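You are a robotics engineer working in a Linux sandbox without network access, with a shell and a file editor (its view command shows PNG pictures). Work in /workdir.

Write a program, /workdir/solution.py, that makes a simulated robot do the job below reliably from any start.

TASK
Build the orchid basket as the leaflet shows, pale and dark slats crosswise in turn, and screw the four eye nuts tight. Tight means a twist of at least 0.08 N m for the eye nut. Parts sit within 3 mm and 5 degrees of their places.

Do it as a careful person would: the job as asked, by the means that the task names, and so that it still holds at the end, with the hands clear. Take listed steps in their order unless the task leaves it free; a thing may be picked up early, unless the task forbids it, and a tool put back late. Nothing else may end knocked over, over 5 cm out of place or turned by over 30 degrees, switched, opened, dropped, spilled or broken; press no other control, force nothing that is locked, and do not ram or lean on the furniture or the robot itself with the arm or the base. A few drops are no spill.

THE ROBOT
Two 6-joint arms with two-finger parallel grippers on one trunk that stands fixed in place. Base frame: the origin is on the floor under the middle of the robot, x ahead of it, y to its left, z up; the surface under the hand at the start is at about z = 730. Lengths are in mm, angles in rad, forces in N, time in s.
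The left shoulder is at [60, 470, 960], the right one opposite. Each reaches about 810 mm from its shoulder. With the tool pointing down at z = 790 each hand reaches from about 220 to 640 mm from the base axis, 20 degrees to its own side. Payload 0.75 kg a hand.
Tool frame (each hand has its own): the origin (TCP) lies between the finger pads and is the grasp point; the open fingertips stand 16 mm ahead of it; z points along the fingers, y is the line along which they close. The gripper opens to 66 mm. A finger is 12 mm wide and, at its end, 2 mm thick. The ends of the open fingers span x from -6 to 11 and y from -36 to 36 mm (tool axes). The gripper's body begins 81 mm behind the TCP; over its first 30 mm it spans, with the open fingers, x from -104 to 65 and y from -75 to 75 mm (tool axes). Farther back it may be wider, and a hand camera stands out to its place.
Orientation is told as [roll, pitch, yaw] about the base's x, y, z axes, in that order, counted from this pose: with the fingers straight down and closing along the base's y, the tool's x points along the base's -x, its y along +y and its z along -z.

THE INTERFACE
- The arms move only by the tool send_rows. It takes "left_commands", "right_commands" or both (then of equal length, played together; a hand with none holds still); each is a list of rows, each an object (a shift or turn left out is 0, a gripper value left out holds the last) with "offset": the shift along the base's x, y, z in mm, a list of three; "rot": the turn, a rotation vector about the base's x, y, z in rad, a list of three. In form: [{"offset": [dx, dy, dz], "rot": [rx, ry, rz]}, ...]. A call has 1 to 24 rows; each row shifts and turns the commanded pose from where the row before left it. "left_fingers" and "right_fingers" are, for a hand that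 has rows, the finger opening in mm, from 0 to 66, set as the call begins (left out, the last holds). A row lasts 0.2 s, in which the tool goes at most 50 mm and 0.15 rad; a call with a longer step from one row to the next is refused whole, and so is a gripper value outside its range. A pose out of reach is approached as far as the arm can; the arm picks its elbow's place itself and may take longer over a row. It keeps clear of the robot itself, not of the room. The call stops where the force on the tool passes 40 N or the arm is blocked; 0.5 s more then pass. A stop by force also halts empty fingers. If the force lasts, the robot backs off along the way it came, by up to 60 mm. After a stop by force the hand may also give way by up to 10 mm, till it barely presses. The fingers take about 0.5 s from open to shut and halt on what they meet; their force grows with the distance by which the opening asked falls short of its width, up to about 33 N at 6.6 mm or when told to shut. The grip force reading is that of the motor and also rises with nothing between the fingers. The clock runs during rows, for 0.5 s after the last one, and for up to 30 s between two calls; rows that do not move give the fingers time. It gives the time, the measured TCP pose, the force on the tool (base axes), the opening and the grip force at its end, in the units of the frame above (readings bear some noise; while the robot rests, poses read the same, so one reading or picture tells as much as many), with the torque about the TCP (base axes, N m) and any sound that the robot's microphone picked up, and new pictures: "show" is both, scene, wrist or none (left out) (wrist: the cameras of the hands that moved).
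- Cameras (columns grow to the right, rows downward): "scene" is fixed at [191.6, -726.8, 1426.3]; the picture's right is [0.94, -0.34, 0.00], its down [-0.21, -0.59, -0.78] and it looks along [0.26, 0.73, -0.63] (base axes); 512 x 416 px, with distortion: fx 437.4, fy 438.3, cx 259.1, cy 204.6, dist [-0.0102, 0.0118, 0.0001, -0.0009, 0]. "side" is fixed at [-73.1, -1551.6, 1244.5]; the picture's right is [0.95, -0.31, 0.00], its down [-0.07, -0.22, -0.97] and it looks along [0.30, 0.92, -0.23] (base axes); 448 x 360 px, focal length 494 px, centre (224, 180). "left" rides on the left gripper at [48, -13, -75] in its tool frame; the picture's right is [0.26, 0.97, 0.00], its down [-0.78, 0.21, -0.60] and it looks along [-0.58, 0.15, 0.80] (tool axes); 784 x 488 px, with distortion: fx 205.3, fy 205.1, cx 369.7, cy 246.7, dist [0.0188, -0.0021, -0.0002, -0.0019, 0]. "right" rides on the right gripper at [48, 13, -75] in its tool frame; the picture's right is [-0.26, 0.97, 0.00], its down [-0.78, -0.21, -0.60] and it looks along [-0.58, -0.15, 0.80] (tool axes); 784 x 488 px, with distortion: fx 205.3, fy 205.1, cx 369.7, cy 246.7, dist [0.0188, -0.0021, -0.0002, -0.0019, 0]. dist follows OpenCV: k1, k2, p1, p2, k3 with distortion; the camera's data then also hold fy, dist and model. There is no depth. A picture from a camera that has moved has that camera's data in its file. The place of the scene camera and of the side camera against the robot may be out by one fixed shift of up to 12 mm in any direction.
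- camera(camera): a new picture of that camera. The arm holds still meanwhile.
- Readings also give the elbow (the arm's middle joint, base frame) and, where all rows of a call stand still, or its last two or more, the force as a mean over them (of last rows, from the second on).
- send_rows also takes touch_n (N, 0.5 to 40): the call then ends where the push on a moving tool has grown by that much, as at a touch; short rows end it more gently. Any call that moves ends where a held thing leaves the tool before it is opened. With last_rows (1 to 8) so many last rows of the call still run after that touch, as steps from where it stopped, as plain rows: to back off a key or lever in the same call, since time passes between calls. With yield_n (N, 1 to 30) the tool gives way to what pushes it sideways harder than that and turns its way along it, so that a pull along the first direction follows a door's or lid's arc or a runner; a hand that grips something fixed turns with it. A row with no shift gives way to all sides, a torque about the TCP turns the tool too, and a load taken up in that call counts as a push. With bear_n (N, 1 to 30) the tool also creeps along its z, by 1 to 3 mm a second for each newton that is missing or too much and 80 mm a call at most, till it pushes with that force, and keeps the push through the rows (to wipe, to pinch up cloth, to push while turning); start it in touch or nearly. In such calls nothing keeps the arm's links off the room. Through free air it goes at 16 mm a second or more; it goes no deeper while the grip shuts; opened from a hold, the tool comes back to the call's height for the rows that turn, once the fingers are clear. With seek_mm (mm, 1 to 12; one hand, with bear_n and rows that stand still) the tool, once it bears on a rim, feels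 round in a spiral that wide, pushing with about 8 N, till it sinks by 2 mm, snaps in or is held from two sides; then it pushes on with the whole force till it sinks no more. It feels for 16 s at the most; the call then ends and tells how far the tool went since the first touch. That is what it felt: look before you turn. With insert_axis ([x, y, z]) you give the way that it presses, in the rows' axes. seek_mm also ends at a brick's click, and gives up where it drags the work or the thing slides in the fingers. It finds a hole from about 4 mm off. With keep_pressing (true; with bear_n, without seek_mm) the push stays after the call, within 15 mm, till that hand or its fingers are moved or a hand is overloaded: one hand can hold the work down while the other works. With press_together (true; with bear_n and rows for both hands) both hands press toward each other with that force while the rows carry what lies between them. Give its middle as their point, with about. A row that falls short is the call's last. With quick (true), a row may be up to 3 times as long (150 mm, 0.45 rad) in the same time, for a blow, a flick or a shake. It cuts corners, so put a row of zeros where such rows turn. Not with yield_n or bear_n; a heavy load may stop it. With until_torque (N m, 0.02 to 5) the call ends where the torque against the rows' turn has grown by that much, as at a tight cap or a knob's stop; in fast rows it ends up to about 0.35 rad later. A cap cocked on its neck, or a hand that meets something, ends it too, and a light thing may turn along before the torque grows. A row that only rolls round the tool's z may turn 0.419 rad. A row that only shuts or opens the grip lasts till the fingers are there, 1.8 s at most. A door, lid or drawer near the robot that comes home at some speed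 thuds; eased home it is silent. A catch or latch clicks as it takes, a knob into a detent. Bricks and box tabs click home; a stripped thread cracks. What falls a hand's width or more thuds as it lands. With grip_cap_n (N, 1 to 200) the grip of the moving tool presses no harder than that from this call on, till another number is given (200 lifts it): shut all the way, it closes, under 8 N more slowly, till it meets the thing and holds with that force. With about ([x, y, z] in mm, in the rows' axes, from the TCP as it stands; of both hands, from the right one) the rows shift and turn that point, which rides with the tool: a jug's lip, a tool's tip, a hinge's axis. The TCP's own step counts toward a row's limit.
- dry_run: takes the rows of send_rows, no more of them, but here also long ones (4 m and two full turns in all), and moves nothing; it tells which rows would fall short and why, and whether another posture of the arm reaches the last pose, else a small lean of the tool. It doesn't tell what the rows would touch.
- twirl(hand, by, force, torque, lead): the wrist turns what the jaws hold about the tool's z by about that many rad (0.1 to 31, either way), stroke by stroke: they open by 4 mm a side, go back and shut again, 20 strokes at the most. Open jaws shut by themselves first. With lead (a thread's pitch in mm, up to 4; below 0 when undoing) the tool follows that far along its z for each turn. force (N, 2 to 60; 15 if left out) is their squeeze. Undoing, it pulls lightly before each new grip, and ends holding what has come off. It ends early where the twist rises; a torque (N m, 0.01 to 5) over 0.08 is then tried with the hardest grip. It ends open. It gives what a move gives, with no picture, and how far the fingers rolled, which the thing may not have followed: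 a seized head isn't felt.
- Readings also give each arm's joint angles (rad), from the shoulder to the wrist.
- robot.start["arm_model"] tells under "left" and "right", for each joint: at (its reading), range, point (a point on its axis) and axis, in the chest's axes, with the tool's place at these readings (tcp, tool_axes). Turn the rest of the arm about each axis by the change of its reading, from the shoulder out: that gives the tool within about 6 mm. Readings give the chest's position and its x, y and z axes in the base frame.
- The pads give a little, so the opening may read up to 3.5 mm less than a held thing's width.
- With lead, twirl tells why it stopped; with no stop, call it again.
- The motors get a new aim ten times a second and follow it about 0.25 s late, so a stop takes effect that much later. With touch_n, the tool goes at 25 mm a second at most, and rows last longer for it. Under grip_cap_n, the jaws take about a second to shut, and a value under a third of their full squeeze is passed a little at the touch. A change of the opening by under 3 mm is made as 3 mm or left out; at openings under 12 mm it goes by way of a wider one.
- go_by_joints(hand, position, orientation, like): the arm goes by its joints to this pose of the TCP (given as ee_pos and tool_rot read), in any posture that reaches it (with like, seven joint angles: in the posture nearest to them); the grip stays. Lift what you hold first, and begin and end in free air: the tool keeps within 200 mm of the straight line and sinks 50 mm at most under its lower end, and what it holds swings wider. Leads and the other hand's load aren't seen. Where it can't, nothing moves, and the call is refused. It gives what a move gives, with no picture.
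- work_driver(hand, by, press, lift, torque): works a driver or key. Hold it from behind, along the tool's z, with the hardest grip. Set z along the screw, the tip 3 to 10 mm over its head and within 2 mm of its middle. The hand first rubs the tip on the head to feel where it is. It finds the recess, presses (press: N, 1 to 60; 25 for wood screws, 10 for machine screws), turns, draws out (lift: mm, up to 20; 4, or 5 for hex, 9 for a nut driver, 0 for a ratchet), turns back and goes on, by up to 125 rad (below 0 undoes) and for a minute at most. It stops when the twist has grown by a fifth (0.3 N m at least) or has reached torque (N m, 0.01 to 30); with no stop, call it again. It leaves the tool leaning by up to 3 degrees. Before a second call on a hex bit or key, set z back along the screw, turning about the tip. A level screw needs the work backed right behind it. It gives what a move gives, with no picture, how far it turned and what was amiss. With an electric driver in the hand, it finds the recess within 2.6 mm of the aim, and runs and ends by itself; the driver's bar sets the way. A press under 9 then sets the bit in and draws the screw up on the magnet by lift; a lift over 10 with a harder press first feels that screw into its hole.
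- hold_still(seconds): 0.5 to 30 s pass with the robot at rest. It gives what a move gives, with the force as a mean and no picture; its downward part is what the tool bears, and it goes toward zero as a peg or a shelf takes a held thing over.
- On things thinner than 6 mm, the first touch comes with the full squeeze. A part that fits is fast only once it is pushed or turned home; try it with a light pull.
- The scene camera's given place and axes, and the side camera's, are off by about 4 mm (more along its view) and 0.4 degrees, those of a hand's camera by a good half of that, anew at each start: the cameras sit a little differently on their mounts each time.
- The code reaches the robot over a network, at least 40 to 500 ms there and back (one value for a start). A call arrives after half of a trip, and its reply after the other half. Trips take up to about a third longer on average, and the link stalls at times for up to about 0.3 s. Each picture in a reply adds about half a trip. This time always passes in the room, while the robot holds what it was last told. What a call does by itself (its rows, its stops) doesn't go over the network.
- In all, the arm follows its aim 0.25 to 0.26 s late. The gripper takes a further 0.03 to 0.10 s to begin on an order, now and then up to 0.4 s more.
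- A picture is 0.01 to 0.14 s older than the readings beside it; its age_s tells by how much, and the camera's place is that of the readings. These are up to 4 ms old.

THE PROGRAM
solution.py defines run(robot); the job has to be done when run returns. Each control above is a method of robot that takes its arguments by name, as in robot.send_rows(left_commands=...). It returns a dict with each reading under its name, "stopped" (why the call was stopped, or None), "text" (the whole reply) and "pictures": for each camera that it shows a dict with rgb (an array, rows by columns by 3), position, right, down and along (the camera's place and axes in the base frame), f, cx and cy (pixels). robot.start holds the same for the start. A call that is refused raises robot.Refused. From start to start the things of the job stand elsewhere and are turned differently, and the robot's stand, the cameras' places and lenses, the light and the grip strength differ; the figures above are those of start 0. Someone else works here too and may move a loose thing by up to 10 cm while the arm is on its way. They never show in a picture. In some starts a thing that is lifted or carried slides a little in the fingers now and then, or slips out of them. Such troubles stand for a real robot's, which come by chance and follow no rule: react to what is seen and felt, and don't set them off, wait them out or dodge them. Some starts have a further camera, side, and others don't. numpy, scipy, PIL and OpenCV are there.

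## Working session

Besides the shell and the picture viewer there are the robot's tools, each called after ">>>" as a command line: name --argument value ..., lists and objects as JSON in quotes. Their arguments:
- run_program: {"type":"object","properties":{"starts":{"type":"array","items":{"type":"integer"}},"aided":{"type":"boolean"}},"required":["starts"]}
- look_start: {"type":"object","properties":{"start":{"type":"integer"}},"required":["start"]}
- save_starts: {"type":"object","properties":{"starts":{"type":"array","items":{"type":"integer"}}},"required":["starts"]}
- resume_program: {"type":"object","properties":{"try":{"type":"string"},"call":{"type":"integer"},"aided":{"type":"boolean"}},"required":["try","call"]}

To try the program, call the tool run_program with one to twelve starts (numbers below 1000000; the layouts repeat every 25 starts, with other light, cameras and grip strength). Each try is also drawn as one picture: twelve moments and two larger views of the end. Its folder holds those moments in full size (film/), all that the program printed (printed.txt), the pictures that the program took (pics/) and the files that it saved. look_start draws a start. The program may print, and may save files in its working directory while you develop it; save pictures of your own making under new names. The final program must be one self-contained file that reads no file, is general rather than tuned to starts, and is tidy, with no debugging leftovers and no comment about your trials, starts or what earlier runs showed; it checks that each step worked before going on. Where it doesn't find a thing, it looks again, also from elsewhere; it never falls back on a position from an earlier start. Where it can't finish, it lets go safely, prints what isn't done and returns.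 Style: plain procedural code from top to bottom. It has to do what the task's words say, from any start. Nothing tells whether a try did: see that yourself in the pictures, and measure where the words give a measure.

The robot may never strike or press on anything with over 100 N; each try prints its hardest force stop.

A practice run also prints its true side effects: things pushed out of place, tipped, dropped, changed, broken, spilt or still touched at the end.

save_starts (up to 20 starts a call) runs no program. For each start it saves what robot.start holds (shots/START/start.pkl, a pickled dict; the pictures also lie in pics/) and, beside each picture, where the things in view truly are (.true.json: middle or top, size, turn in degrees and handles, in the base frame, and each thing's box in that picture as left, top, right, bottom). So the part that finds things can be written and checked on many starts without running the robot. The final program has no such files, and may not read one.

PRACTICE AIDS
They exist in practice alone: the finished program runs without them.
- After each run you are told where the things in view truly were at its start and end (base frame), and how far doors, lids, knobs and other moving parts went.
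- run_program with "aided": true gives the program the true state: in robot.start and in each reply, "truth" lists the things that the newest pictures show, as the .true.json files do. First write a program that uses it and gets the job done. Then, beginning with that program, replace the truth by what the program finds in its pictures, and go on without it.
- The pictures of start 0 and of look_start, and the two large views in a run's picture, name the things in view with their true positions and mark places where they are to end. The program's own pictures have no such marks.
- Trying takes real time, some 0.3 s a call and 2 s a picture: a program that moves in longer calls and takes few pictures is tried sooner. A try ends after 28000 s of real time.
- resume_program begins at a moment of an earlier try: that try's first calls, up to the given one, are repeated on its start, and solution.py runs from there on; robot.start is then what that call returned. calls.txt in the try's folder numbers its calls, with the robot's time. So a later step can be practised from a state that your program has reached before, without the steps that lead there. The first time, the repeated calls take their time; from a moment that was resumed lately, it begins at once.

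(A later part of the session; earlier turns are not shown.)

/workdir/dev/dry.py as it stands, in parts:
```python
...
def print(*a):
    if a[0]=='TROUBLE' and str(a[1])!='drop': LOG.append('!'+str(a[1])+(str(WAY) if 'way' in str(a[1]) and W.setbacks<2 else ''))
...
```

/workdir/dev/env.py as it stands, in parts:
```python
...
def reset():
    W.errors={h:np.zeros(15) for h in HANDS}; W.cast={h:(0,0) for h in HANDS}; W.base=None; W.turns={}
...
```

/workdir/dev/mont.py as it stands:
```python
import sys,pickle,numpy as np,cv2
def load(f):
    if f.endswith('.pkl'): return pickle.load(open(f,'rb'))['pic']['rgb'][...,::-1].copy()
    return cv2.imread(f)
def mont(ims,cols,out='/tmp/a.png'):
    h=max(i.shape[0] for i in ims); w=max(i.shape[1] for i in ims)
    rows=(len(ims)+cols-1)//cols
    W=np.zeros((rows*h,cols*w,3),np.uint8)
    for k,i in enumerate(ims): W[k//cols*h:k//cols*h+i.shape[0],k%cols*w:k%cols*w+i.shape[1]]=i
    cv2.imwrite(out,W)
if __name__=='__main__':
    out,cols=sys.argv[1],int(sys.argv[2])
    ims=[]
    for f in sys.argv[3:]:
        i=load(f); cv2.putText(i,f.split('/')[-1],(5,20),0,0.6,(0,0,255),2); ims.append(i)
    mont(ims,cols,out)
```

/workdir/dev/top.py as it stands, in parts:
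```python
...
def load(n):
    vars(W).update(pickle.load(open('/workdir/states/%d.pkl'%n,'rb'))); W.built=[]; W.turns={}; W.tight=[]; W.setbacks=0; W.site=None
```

View /tmp/a.png

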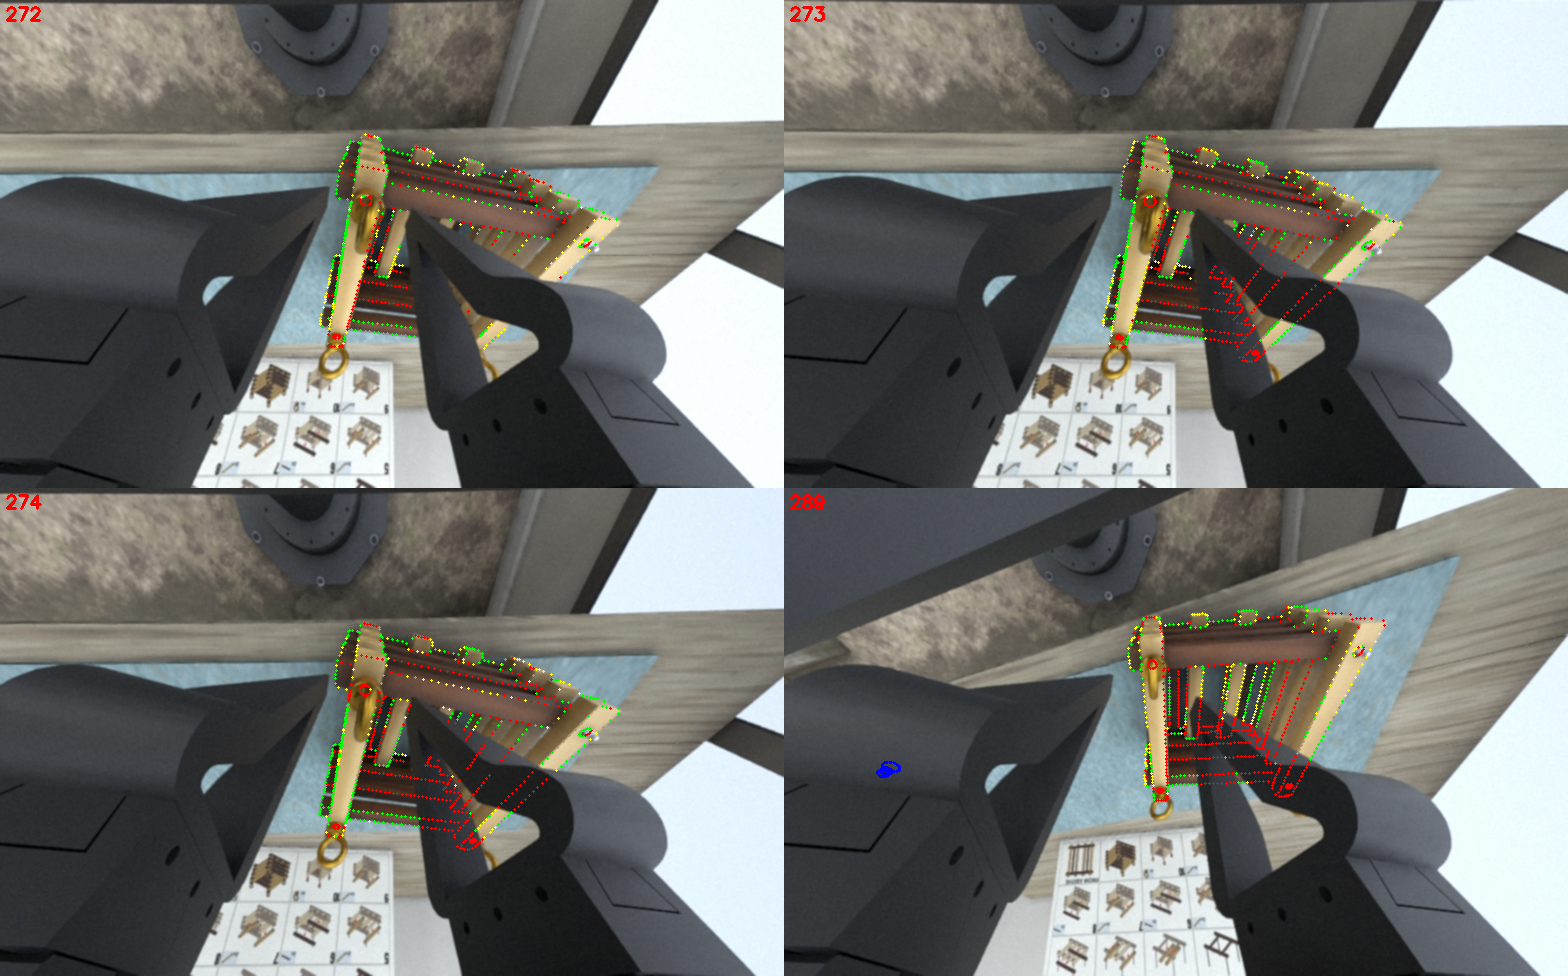

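```bash
cd /workdir; cat src/p2_cal.py; cat dev/env.py; cat dev/crop.py
```

```text
# ---------------------------------------------------------------- pictures

FINGER_SECTIONS = ((16, -3, 9, 2), (-42, -12, 23, 30), (-54, -12, 26, 33), (-76, -12, 22, 29))


def make_view(hand, picture, joints):
    image = cv2.GaussianBlur(picture['rgb'].astype(np.float32), (0, 0), 0.6)
    log = np.log(cv2.GaussianBlur(image, (0, 0), 0.6) + 4)
    red, yellow = log[..., 0] - log[..., 1], log[..., 1] - log[..., 2]
    bluish = (red[:200] < -0.06) & (yellow[:200] < 0.13) & (image[:200, :, 1] > 75)
    if bluish.sum() > 15000:
        W.cast[hand] = np.median(red[:200][bluish]) + 0.15, np.median(yellow[:200][bluish]) + 0.05
    red, yellow = red - W.cast[hand][0], yellow - W.cast[hand][1]
    u, _, vt = np.linalg.svd(np.array([picture['right'], picture['down'], picture['along']], float).T)
    told = shift(*picture['position'])
    told[:3, :3] = u @ vt
    view = SimpleNamespace(
        hand=hand, image=image, red=red, yellow=yellow, told=told, joints=joints,
        K=np.array([[picture['f'], 0, picture['cx']], [0, picture.get('fy', picture['f']), picture['cy']], [0, 0, 1]]),
        dist=np.array(picture.get('dist', np.zeros(5)), float))
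    view.pose = camera_pose(view, W.errors[hand])
    view.free = 1. - finger_mask(view)
    return view


def finger_mask(view):
    """The black pixels where the fingers should be."""
    mask, half = np.zeros(view.red.shape, np.uint8), W.reply[view.hand + '_grip_width'] / 2
    for side in (-1, 1):
        points = [[x, side * (half + y), z] for z, *across, thickness in FINGER_SECTIONS for x in across for y in (0, thickness)]
        cv2.fillConvexPoly(mask, cv2.convexHull(project(view, apply(tool(view.hand), points)).astype(np.int32)), 1)
    black = (view.image.max(2) < 120) & (np.abs(view.red) < 0.09) & (np.abs(view.yellow) < 0.14)
    black = cv2.morphologyEx(black.astype(np.uint8), cv2.MORPH_OPEN, np.ones((5, 5), np.uint8))
    return cv2.dilate(black * cv2.dilate(mask, np.ones((13, 13), np.uint8)), np.ones((9, 9), np.uint8)).astype(np.float32)


def camera_pose(view, errors):
    return correction(view.hand, view.joints, errors) @ view.told @ shift(*errors[9:12]) @ rot(*errors[12:15])


def project(view, points):
    p = apply(inv(view.pose), points)
    depth = np.maximum(p[..., 2], 1e-3)
    x, y = p[..., 0] / depth, p[..., 1] / depth
    k1, k2, p1, p2, k3 = view.dist
    r = np.minimum(x * x + y * y, 7)
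    gain = 1 + r * (k1 + r * (k2 + r * k3))
    u = view.K[0, 0] * (x * gain + 2 * p1 * x * y + p2 * (r + 2 * x * x)) + view.K[0, 2]
    v = view.K[1, 1] * (y * gain + p1 * (r + 2 * y * y) + 2 * p2 * x * y) + view.K[1, 2]
    return np.clip(np.stack([u, v], -1), -9e3, 9e3)


def sample(image, pixels):
    """The image's values at these pixels, zero outside it."""
    count = pixels.size // 2
    flat = np.resize(pixels.astype(np.float32), (count // 256 + 1, 256, 2))
    values = cv2.remap(image, flat, None, cv2.INTER_LINEAR).reshape((-1,) + image.shape[2:])
    return values[:count].reshape(pixels.shape[:-1] + image.shape[2:])


MAP_CORNER, MAP_SIZE = np.array([120., -560]), (620, 1240)


def map_points(z, cell=1.):
    x, y = np.meshgrid(np.arange(0, MAP_SIZE[0], cell), np.arange(0, MAP_SIZE[1], cell), indexing='ij')
    return np.stack([x + MAP_CORNER[0], y + MAP_CORNER[1], np.full(x.shape, z)], -1)


def slant(view, points):
    """Tangent of the angle between the plumb line and the camera's ray to each point."""
    ray = points - view.pose[:3, 3]
    return norm(ray[..., :2]) / -ray[..., 2]


def is_mat(view):
    return ((view.red < -0.07) & (view.red + view.yellow < -0.1) & (view.yellow > -0.22)).astype(np.float32)


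# ---------------------------------------------------------------- calibration

def mat_texture(view, cell, margin):
    """The mat as seen from above, and where it is bare for this margin around."""
    points = map_points(MAT_Z, cell)
    pixels = project(view, points)
    seen = (sample(view.free, pixels) > 0.99) & (slant(view, points) < 1.3)
    if margin:
        bare = cv2.morphologyEx(sample(is_mat(view), pixels), cv2.MORPH_CLOSE, np.ones((3, 3), np.uint8)) > 0.5
        seen &= cv2.erode(bare.astype(np.uint8), np.ones((margin, margin), np.uint8)) > 0
    grey = np.log(sample(view.image, pixels).sum(2) + 10)
    weight = seen.astype(np.float32)
    fine, coarse = (cv2.GaussianBlur(grey * weight, (0, 0), s) / (cv2.GaussianBlur(weight, (0, 0), s) + 1e-4)
                    for s in (1., 7.))
    return (fine - coarse) * weight, weight


def match_textures(first, second, half, reach):
    """Pairs of map cells that show the same patch."""
    (a, seen_a), (b, seen_b) = first, second
    both = cv2.blur(seen_a * seen_b, (2 * half + 1,) * 2)
    wide, pairs = half + reach, []
    for i in range(wide, a.shape[0] - wide, half):
        for j in range(wide, a.shape[1] - wide, half):
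            if both[i, j] < 0.85:
                continue
            score = cv2.matchTemplate(b[i - wide:i + wide + 1, j - wide:j + wide + 1],
                                      a[i - half:i + half + 1, j - half:j + half + 1], cv2.TM_CCORR_NORMED)
            _, best, _, (n, m) = cv2.minMaxLoc(score)
            if best > 0.55 and 0 < m < 2 * reach and 0 < n < 2 * reach:
                peak = [0.5 * (s[0] - s[2]) / (s[0] - 2 * s[1] + s[2] - 1e-9)
                        for s in (score[m - 1:m + 2, n], score[m, n - 1:n + 2])]
                pairs.append([[i, j], [i + m - reach + peak[0], j + n - reach + peak[1]]])
    return np.array(pairs, float).reshape(-1, 2, 2)


def calibrate(views):
    """Fits both arms' errors so that all views show the mat in the same place; gives the misfit."""
    spread = np.tile([0.012] * 3 + [0.05] * 3 + [5.] * 3 + [2.5] * 3 + [0.005] * 3, 2)
    for cell, half, reach, margin, mixed in ((2, 14, 22, 0, False), (2, 10, 8, 3, False), (2, 12, 14, 3, True),
                                             (1, 14, 4, 9, True)):
        textures = [mat_texture(view, cell, margin) for view in views]
        owners, rays = [], []
        for i, first in enumerate(views):
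            for j, second in enumerate(views[:i]):
                if mixed or first.hand == second.hand:
                    pairs = match_textures(textures[i], textures[j], half, reach)
                    points = np.dstack([pairs * cell + MAP_CORNER, np.full((len(pairs), 2), MAT_Z)])
                    rays.append(np.stack([apply(inv(first.pose), points[:, 0]), apply(inv(second.pose), points[:, 1])], 1))
                    owners += [(i, j)] * len(pairs)
        if len(owners) < 60:
            return np.inf
        rays, owners = np.concatenate(rays), np.array(owners)

        def misfit(x, scale):
            errors = dict(zip(HANDS, (x * spread).reshape(2, -1)))
            poses = np.array([camera_pose(view, errors[view.hand]) for view in views])[owners]
            ways, eyes = np.einsum('nkij,nkj->nki', poses[..., :3, :3], rays), poses[..., :3, 3]
            spots = eyes[..., :2] + ways[..., :2] * (MAT_Z - eyes[..., 2:]) / ways[..., 2:]
            gaps = (spots[:, 0] - spots[:, 1]).ravel() / scale
            return np.r_[np.sign(gaps) * np.sqrt(np.log1p(gaps ** 2)), x]

        x = np.concatenate([W.errors[hand] for hand in HANDS]) / spread
        for scale in (cell * reach / 4, cell * reach / 10):
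            x = least_squares(misfit, x, args=(scale,), max_nfev=15).x
        W.errors = dict(zip(HANDS, (x * spread).reshape(2, -1)))
        for view in views:
            view.pose = camera_pose(view, W.errors[view.hand])
        left = np.median(np.abs(misfit(x, 1.)[:-30]))
        print('cal', len(rays), left)  #D
    return left
import glob,pickle,json,time,sys,os
for _f in sorted(glob.glob('/workdir/src/p*.py')): exec(compile(open(_f).read(),_f,'exec'))
np.set_printoptions(precision=2,suppress=True,linewidth=200)
sys.path.insert(0,'/workdir/dev')
from mont import mont
def reset():
    W.errors={h:np.zeros(15) for h in HANDS}; W.cast={h:(0,0) for h in HANDS}; W.base=None; W.turns={}
reset()
def oldview(f):
    d=pickle.load(open(f,"rb")); W.reply=d['st']; return make_view(d['h'],d['pic'],read_joints(d['h']))
def bgr(v): return np.clip(v.image[...,::-1],0,255).astype(np.uint8).copy()
def newview(f,cal=False):
    d=pickle.load(open(f,"rb")); W.reply=d['st']; d['pic']['rgb']=cv2.imdecode(d['pic']['rgb'],1)
    if cal: W.errors=d['errors']
    for k,v in d.get('state',{}).items(): setattr(W,k,v)
    v=make_view(d['h'],d['pic'],read_joints(d['h'])); v.st=d['st']; return v
def surveyviews(run,n=14):
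    reset(); 
    if os.path.exists(run+'/err.pkl'): W.errors=pickle.load(open(run+'/err.pkl','rb'))
    else: W.errors=pickle.load(open(sorted(glob.glob(run+'/v*.pkl'))[n],'rb'))['errors']
    return [newview(f) for f in sorted(glob.glob(run+'/v*.pkl'))[:n]]
def draw(v,blocks=(),others=(),nuts=(),k=2):
    im=cv2.resize(bgr(v),None,fx=k,fy=k,interpolation=cv2.INTER_CUBIC)
    f=lambda p:(int((p[0]+.5)*k),int((p[1]+.5)*k))
    if blocks:
        e=visible_edges(v,list(blocks),list(others))
        if len(e.points):
            q,o,th,off=seek_edges(v,e,np.eye(4),2)
            for p,t,d in zip(project(v,e.points),th,off): cv2.circle(im,f(p),1,(0,255,0) if t and abs(d)<.5 else (0,255,255) if t and abs(d)<1 else (0,0,255),-1)
    for T in nuts:
        b=nut_beads()
        for p in project(v,apply(T,b[:,:3])): cv2.circle(im,f(p),1,(255,0,0),-1)
    return im
def survey_at(run,last,n=14):
    vs=[newview('/workdir/runs/%s/v%03d.pkl'%(run,k),True) for k in range(last-n+1,last+1)]
    return vs
def topimage(vs,z):
    pts=map_points(z,1); tot=0; wt=1e-6
    for v in vs:
        px=project(v,pts); w=(sample(v.free,px)>0.99)*np.exp(-8*slant(v,pts)**2)
        tot=tot+sample(v.image,px)*w[...,None]; wt=wt+w
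    return np.clip(tot/wt[...,None],0,255).astype(np.uint8)[...,::-1].copy()
# python3 dev/crop.py RUN x0,y0,x1,y1 zoom cols [mask|brass] n n n
exec(open('/workdir/dev/env.py').read())
run=sys.argv[1]; x0,y0,x1,y1=map(int,sys.argv[2].split(',')); k=int(sys.argv[3]); cols=int(sys.argv[4]); ims=[]
for a in sys.argv[5:]:
    if not a[0].isdigit(): continue
    r,n=(run,a) if ':' not in a else (run[:-2]+a.split(':')[0],a.split(':')[1])
    v=newview('/workdir/runs/%s/v%03d.pkl'%(r,int(n)),True); im=bgr(v)
    if 'mask' in sys.argv: im[...,2]=np.where(v.free<0.5,160,im[...,2])
    if 'brass' in sys.argv: im=np.hstack([im[y0:y1,x0:x1],np.dstack([(share_of(v,'nut')*255).astype(np.uint8)[y0:y1,x0:x1]]*3)])
    else: im=im[y0:y1,x0:x1]
    im=cv2.resize(im,None,fx=k,fy=k,interpolation=cv2.INTER_CUBIC)
    cv2.putText(im,a,(5,20),0,0.6,(0,0,255),2); ims.append(im)
cv2.imwrite('/tmp/a.png',np.vstack([np.hstack((ims+[ims[0]*0]*8)[i:i+cols]) for i in range(0,len(ims),cols)]))
```

```bash
cd /workdir; python3 dev/crop.py 030_start69 290,120,470,280 3 3 brass 272 273 274 289 304
```

```text
(no output)
```

View /tmp/a.png

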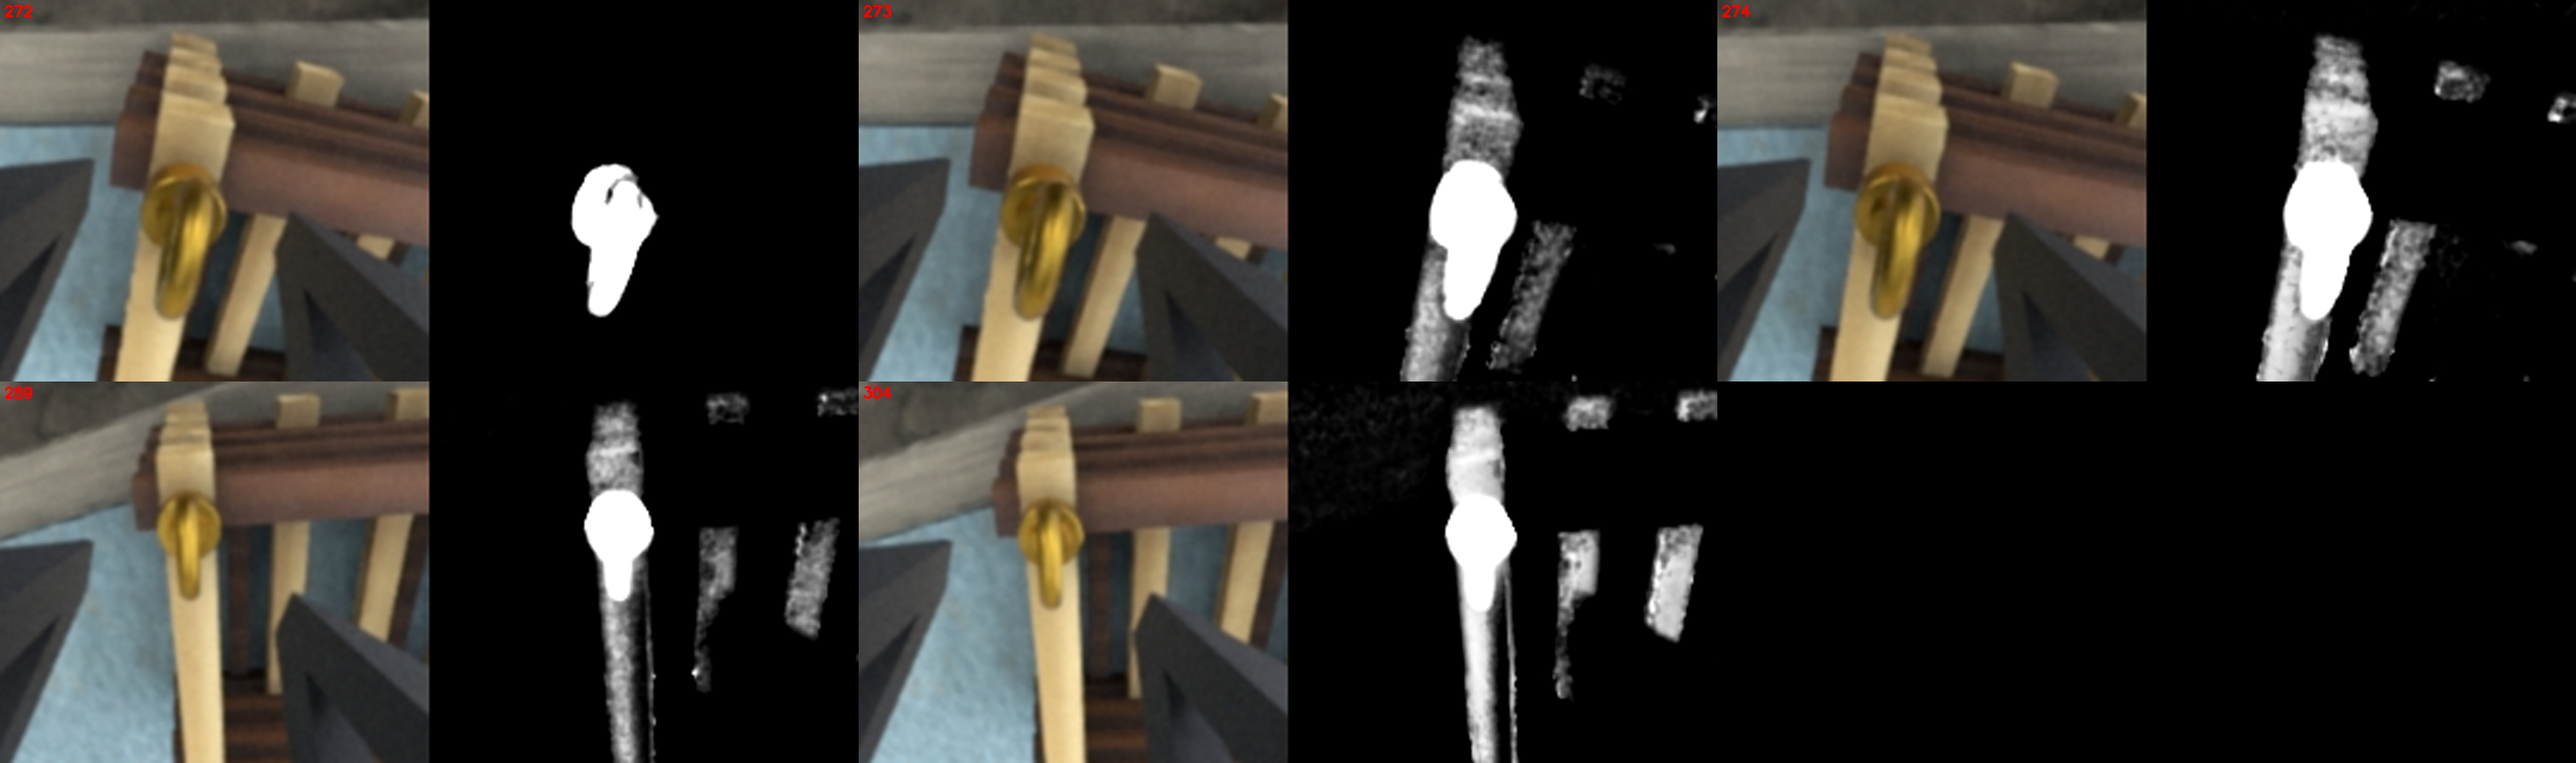

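```bash
cd /workdir; cat > /tmp/c1.py <<'E'
exec(open('/workdir/dev/env.py').read())
import sys
for run in sys.argv[1:]:
    reset(); out={'left':[], 'right':[]}
    fs=sorted(glob.glob('/workdir/runs/%s/v*.pkl'%run))
    for f in fs[:14]+fs[14::3]:
        d=pickle.load(open(f,'rb')); im=cv2.imdecode(d['pic']['rgb'],1)
        image = cv2.GaussianBlur(im.astype(np.float32), (0, 0), 0.6)
        log = np.log(cv2.GaussianBlur(image, (0, 0), 0.6) + 4)
        red, yellow = log[..., 0] - log[..., 1], log[..., 1] - log[..., 2]
        bluish = (red[:200] < -0.06) & (yellow[:200] < 0.13) & (image[:200, :, 1] > 75)
        if bluish.sum()>15000: out[d['h']].append((int(f[-7:-4]),np.median(red[:200][bluish]) + 0.15, np.median(yellow[:200][bluish]) + 0.05, np.median(image[:200,:,1][bluish])))
    for h in out:
        a=np.array(out[h]); first=np.median(a[a[:,0]<=14][:,1:],0)
        dev=np.abs(a[:,1:3]-first[:2]).max(1)
        print(run,h,len(a),'first',np.round(first,3),'p5..95',np.round(np.percentile(a[:,1:]-first,[2,50,98],axis=0).T.ravel(),3),'off:',a[dev>0.04,0].astype(int)[:20])
E
sed -i 's/precision=2/precision=3/' /tmp/c1.py; time python3 /tmp/c1.py 030_start64 030_start65 030_start66 030_start67 030_start68 030_start69 030_start70 030_start71 030_start72 030_start73 030_start74 030_start75
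```

```text
030_start64 left 102 first [ -0.01   0.02 137.32] p5..95 [ -0.01   0.     0.01  -0.01   0.     0.01 -12.44  24.86  52.41] off: []
030_start64 right 23 first [ -0.02  -0.   164.57] p5..95 [ -0.02   0.     0.01  -0.08   0.     0.01 -24.83  12.99  40.9 ] off: [21]
030_start65 left 132 first [  0.01   0.05 149.71] p5..95 [ -0.01  -0.     0.01  -0.01   0.     0.   -36.79   0.95  42.83] off: []
030_start65 right 44 first [ -0.02   0.02 163.95] p5..95 [ -0.01  -0.     0.    -0.    -0.     0.01 -23.84  23.47  46.91] off: []
030_start66 left 102 first [ -0.05  -0.05 147.31] p5..95 [ -0.02   0.     0.01  -0.     0.     0.01 -24.11   6.18  38.93] off: []
030_start66 right 76 first [  0.03   0.01 155.74] p5..95 [ -0.02   0.     0.01  -0.01   0.     0.01 -14.4   18.65  54.43] off: []
030_start67 left 55 first [  0.01   0.02 134.26] p5..95 [ -0.02  -0.     0.    -0.01  -0.     0.01 -35.23  16.14  43.3 ] off: []
030_start67 right 20 first [  0.02   0.03 148.51] p5..95 [ -0.    -0.     0.01  -0.01  -0.     0.01 -15.23   9.82  42.46] off: []
030_start68 left 24 first [ 0.02  0.02 80.9 ] p5..95 [-0.01  0.    0.   -0.    0.    0.01 -3.35 -1.06  1.75] off: []
030_start68 right 19 first [  0.02   0.03 174.63] p5..95 [ -0.01   0.     0.01  -0.04   0.     0.01 -36.55  17.49  43.57] off: [30]
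030_start69 left 118 first [ -0.02  -0.01 178.29] p5..95 [ -0.01  -0.     0.1   -0.03   0.     0.01 -42.63  11.7   61.83] off: [ 14 147 273 288 303 318 333 348 363 378 393 408 423 438]
030_start69 right 40 first [  0.05   0.04 173.56] p5..95 [ -0.01  -0.     0.01  -0.    -0.     0.01 -23.7   20.23  53.03] off: []
030_start70 left 149 first [  0.02   0.03 139.24] p5..95 [ -0.01   0.     0.01  -0.01   0.     0.   -19.28  23.2   50.88] off: []
030_start70 right 58 first [  0.02   0.04 145.54] p5..95 [-0.   -0.    0.01 -0.01 -0.01  0.   -8.39 26.86 42.65] off: []
030_start71 left 81 first [ -0.01   0.01 151.23] p5..95 [ -0.01  -0.     0.    -0.01   0.     0.01 -37.87   6.05  26.39] off: []
030_start71 right 23 first [  0.01   0.02 159.28] p5..95 [ -0.01   0.     0.    -0.     0.     0.01 -22.09   7.24  27.  ] off: []
030_start72 left 66 first [  0.04   0.06 140.1 ] p5..95 [ -0.01   0.     0.    -0.01   0.     0.01 -49.11   8.32  30.88] off: []
030_start72 right 45 first [  0.06   0.05 161.48] p5..95 [ -0.01  -0.     0.    -0.    -0.     0.   -23.54   0.    13.83] off: []
030_start73 left 90 first [ -0.    -0.01 142.67] p5..95 [ -0.01   0.     0.01  -0.01   0.     0.01 -35.85   1.87  42.11] off: []
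030_start73 right 15 first [  0.05   0.03 170.74] p5..95 [ -0.01   0.     0.    -0.01  -0.     0.   -15.65   5.92  35.51] off: []
030_start74 left 99 first [  0.04   0.02 124.21] p5..95 [ -0.01   0.     0.01  -0.01   0.     0.01 -28.39  15.42  43.87] off: []
030_start74 right 23 first [  0.04   0.04 144.37] p5..95 [-0.   -0.    0.01 -0.   -0.    0.01 -9.15 36.25 53.84] off: []
030_start75 left 86 first [  0.02   0.04 167.53] p5..95 [ -0.01   0.     0.01  -0.01   0.     0.01 -53.38   8.46  40.17] off: []
030_start75 right 19 first [  0.01   0.03 147.7 ] p5..95 [ -0.01   0.     0.    -0.01  -0.     0.01 -11.88  11.03  33.14] off: []
real	0m27.343s
user	0m20.982s
sys	0m1.988s
```

```bash
cd /workdir; grep -nE "TROUBLE|MISS|STOP|== (start nut|tighten)|nut gap|held nut|^pull|^lag|^\[v" runs/030_start68/log.txt | sed -n '/== start nut/,$p' | cut -c1-170 | grep -B14 -A14 -m2 "MISS nut" | head -90
```

```text
1260:[v226 call 873 t=1465 cpu=139]
1266:[v227 call 878 t=1478 cpu=139]
1267:held nut [   0.72   -1.64   -0.33 -102.9     8.24   12.15] 0.8 (array([-11.9,  -1.7,   2.4]), array([ 0.05, -0.23,  0.08]), 27.0, 27.7)
1271:[v228 call 883 t=1484 cpu=140]
1275:[v229 call 885 t=1494 cpu=140]
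1279:[v230 call 890 t=1497 cpu=140]
1283:== start nut 1
1285:[v231 call 895 t=1511 cpu=141]
1286:held nut [ -0.96  -0.34   0.04 -51.94  41.28 -31.63] 0.75 (array([10.9, -3.3, -1.5]), array([ 0.06,  0.18, -0.05]), 15.9, 27.6)
1288:nut gap [-2.7  10.42 29.22] [-0.07  0.02  1.  ]
1291:lag 1.4410606287301562 [ 1.9  0.1 14.6]
1292:[v232 call 901 t=1516 cpu=141]
1293:held nut [  0.9    0.29   0.04 -55.45  29.97 -58.92] 0.74 (array([ 1.9,  0.1, 14.6]), array([0.11, 0.34, 0.07]), 15.9, 28.3)
1295:nut gap [-1.15  1.81 -3.  ] [-0.06  0.01  1.  ]
1296:MISS nut
1299:[v233 call 903 t=1520 cpu=141]
1300:held nut [ -0.66   0.53   0.18 -78.22 116.64 -60.99] 0.75 (array([ 9.5, -4.1, -0.2]), array([0.12, 0.23, 0.03]), 15.9, 28.1)
1302:nut gap [-1.47  6.05 29.27] [-0.12  0.09  0.99]
1303:TROUBLE a nut has slid in the fingers 903 
1320:[v234 call 924 t=1554 cpu=142]
1322:[v235 call 925 t=1558 cpu=142]
1324:[v236 call 926 t=1561 cpu=142]
1326:[v237 call 928 t=1567 cpu=142]
1328:[v238 call 930 t=1576 cpu=142]
1330:[v239 call 931 t=1580 cpu=142]
1332:[v240 call 932 t=1583 cpu=142]
1335:[v241 call 934 t=1589 cpu=142]
1337:[v242 call 935 t=1593 cpu=142]
1339:[v243 call 936 t=1596 cpu=142]
1341:[v244 call 938 t=1602 cpu=142]
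1343:[v245 call 940 t=1610 cpu=142]
1345:[v246 call 941 t=1615 cpu=142]
1347:[v247 call 942 t=1617 cpu=143]
1358:[v248 call 944 t=1650 cpu=169]
1361:[v249 call 947 t=1652 cpu=170]
1365:== start nut 1
1367:[v250 call 952 t=1666 cpu=170]
1368:held nut [  1.82   0.11   0.05  41.71 -60.88 -27.97] 0.62 (array([ 4.1, -1.1, -2.8]), array([-0.18, -0.24,  0.01]), 15.9, 27.9)
1370:nut gap [-4.84  7.17 30.97] [-0.07  0.05  1.  ]
1375:lag 1.1379639831886834 [1.7 1.  9.2]
1376:[v251 call 962 t=1674 cpu=171]
1377:held nut [  0.45   0.1    0.07  72.56 -43.84 -60.62] 0.65 (array([1.7, 1. , 9.2]), array([0.12, 0.24, 0.07]), 15.9, 27.6)
1379:nut gap [-1.23  1.55 -3.38] [-0.08  0.02  1.  ]
1380:MISS nut
1383:[v252 call 964 t=1678 cpu=171]
1384:held nut [   0.69   -1.23    0.07   37.27   78.06 -127.18] 0.63 (array([10.9, -4.1, -5.4]), array([ 0.42,  0.1 , -0.03]), 16.5, 28.1)
1387:TROUBLE a part is not where it was 964 
1389:STOP 968 stopped in row 18 (left hand): the force on the tool passed its limit at 49 N (the readings are from after the stop); the commanded pose is now the measured
1390:TROUBLE a move was stopped 968 
1392:STOP 971 stopped in row 6 (left hand): the force on the tool passed its limit at 63 N (the readings are from after the stop); the commanded pose is now the measured 
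1393:TROUBLE a move was stopped 971 
1395:STOP 974 stopped in row 6 (left hand): the force on the tool passed its limit at 57 N (the readings are from after the stop); the commanded pose is now the measured 
1396:TROUBLE a move was stopped 974 
1398:STOP 977 stopped in row 6 (left hand): the force on the tool passed its limit at 49 N (the readings are from after the stop); the commanded pose is now the measured 
1399:TROUBLE a move was stopped 977 
1401:STOP 980 stopped in row 6 (left hand): the force on the tool passed its limit at 52 N (the readings are from after the stop); the commanded pose is now the measured 
1402:TROUBLE a move was stopped 980 
1404:STOP 983 stopped in row 6 (left hand): the force on the tool passed its limit at 55 N (the readings are from after the stop); the commanded pose is now the measured 
```

```bash
cd /workdir; python3 dev/crop.py 030_start68 290,120,470,280 2 3 brass 231 232 233 250 251 252 
```

```text
(no output)
```

View /tmp/a.png

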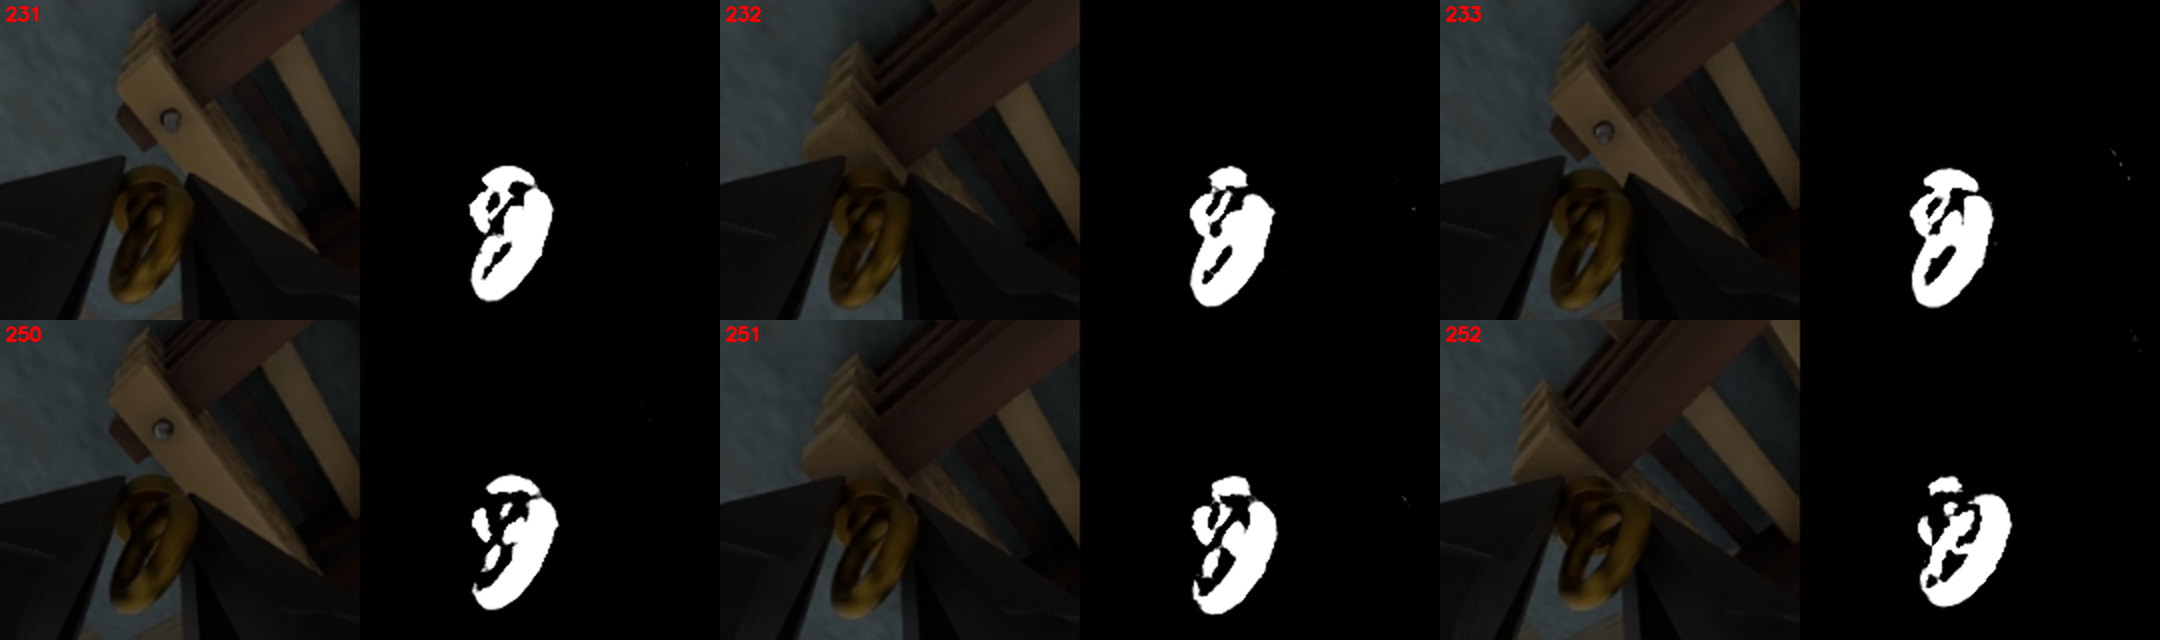

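```bash
cd /workdir; cat > /tmp/n1.py <<'E'
import glob,re
for f in sorted(glob.glob('/workdir/runs/02[5-9]_*/log.txt')+glob.glob('/workdir/runs/03*/log.txt')):
    L=open(f).read().split('\n'); innut=False
    for i,l in enumerate(L):
        if l.startswith('== '): innut=l.startswith('== start nut')
        if innut and l.startswith('lag'):
            out=[l[:9],l[l.index('['):]]
            for m in L[i+1:i+22]:
                if m.startswith('held nut'): out.append('met'+m[m.index(']')+1:][:5])
                if m.startswith('nut gap'): out.append(m[8:])
                if m.startswith('pull'): out.append(re.sub(r'\(array\((\[.*?\])\).*',r'\1',m))
                if m.startswith('STOP'): out.append(m[:70])
                if m.startswith(('MISS','TROUBLE','== ')): out.append(m[:30]); break
            print(f.split('/')[-2][:3],f.split('/')[-2][9:],' '.join(out))
E
python3 /tmp/n1.py > /tmp/n1.txt; wc -l /tmp/n1.txt; grep -v "== tighten" /tmp/n1.txt; grep "== tighten" /tmp/n1.txt | sort -k4 -n | awk 'NR%6==0' | cut -c1-190
```

```text
80 /tmp/n1.txt
030 67 lag 0.505 [ 2.  -0.1 10.7] met 0.88 [ 0.81  0.56 -3.57] [-0.05  0.07  1.  ] pull [-2.93  1.37  2.51] [-0.8   2.23  2.34] [-1.3,  1.3, -6.6] MISS nut
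030 68 lag 1.441 [ 1.9  0.1 14.6] met 0.74 [-1.15  1.81 -3.  ] [-0.06  0.01  1.  ] MISS nut
030 68 lag 1.137 [1.7 1.  9.2] met 0.65 [-1.23  1.55 -3.38] [-0.08  0.02  1.  ] MISS nut
030 70 lag 6.360 [ 3.2 -2.  16.5] met 0.9  [ 1.01 -0.25  1.52] [-0.04  0.01  1.  ] MISS nut
030 70 lag 2.554 [ 4.1 -1.  12.2] met 0.87 [ 2.9  -0.77 -1.42] [-0.   -0.02  1.  ] MISS nut
030 70 lag 4.225 [ 2.   0.  14.8] met 0.86 [ 2.82 -1.07  0.35] [ 0.03 -0.05  1.  ] MISS nut
030 70 lag 2.662 [ 0.3 -0.8 13.9] met 0.89 [ 7.15 -2.88 -1.94] [ 0.01 -0.17  0.98] MISS nut
030 70 lag 4.803 [-2.6 -0.6 19.2] met 0.85 [0.51 3.87 0.67] [-0.03  0.02  1.  ] MISS nut
030 74 lag 4.345 [ 3.5  0.8 14.6] met 0.86 [ 1.88 -0.3  -0.63] [-0.04 -0.    1.  ] MISS nut
029 52 lag 0.911 [ 0.5  0.4 12.2] met 0.86 [ 0.49 -0.45 -2.74] [-0.05  0.04  1.  ] pull [-1.89  1.11  3.11] [ 0.21  0.28 -0.09] [  3. ,  -2.9, -11.1] == tighten 2
029 54 lag 1.445 [-0.1  1.7 16.5] met 0.88 [ 0.17 -0.   -1.85] [-0.04  0.03  1.  ] pull [-2.18  1.9   4.34] [-0.18  0.49 -0.44] [  1.4,   0.3, -13.5] == tighten 0
030 70 lag 1.539 [-0.4  1.9 13.8] met 0.85 [-0.07  0.6  -2.49] [-0.02  0.    1.  ] pull [-3.17  0.91  4.75] [-0.12 -0.07  0.03] [  0.9,  -0.6, -13.9] == tighten 0
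030 73 lag 1.774 [-1.9  1.5 17.2] met 0.83 [ 0.69  0.56 -2.56] [-0.09  0.01  1.  ] pull [-2.21 -0.72  3.66] [ 0.19 -0.34  0.2 ] [  0.9,  -0.8, -12.9] == tighten 0
029 59 lag 1.992 [ 0.   1.6 16.5] met 0.87 [ 0.81  0.17 -1.9 ] [-0.04  0.02  1.  ] pull [-2.37  0.64  4.05] [ 0.57 -0.11  0.32] [  2.1,  -0.6, -12.2] == tighten 0
030 65 lag 2.131 [-2.4  2.  15.1] met 0.91 [ 0.54 -0.24 -1.97] [-0.06  0.05  1.  ] pull [-2.19  1.95  2.3 ] [-0.03  0.11 -0.6 ] [  2. ,   0.5, -10.5] == tighten 2
030 65 lag 2.271 [ 0.3  0.1 11.1] met 0.85 [ 1.11 -0.12 -1.52] [-0.07  0.02  1.  ] pull [-2.59 -0.26  2.44] [ 0.4  -1.06  1.28] [-6.1, -0.1, -6. ] == tighten 1
029 53 lag 2.412 [ 0.4  0.2 16.7] met 0.86 [ 0.79 -1.55 -1.86] [-0.04  0.03  1.  ] pull [-1.66  1.49  2.98] [ 0.1  -0.03  0.58] [-1.3,  2.4, -9.7] == tighten 0
030 65 lag 2.664 [ 2.9  0.9 12.2] met 0.88 [ 1.17  0.36 -1.9 ] [-0.05  0.02  1.  ] pull [-2.14 -0.97  3.98] [ 0.45 -0.02  0.27] [-6.7,  2.5, -6.9] == tighten 3
029 63 lag 2.889 [-2.4  2.  13.2] met 0.88 [-0.13 -0.65 -1.18] [-0.03  0.04  1.  ] pull [-1.24  2.2   2.37] [-0.46  0.    0.56] [ 0.5,  0.7, -7.3] == tighten 2
029 59 lag 3.324 [ 4.1 -1.9 16.5] met 0.89 [ 1.59 -0.84 -1.41] [-0.03  0.05  1.  ] pull [-2.11  2.17  0.96] [-1.   -0.19  0.47] [-1.4,  1.7, -6.9] == tighten 3
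```

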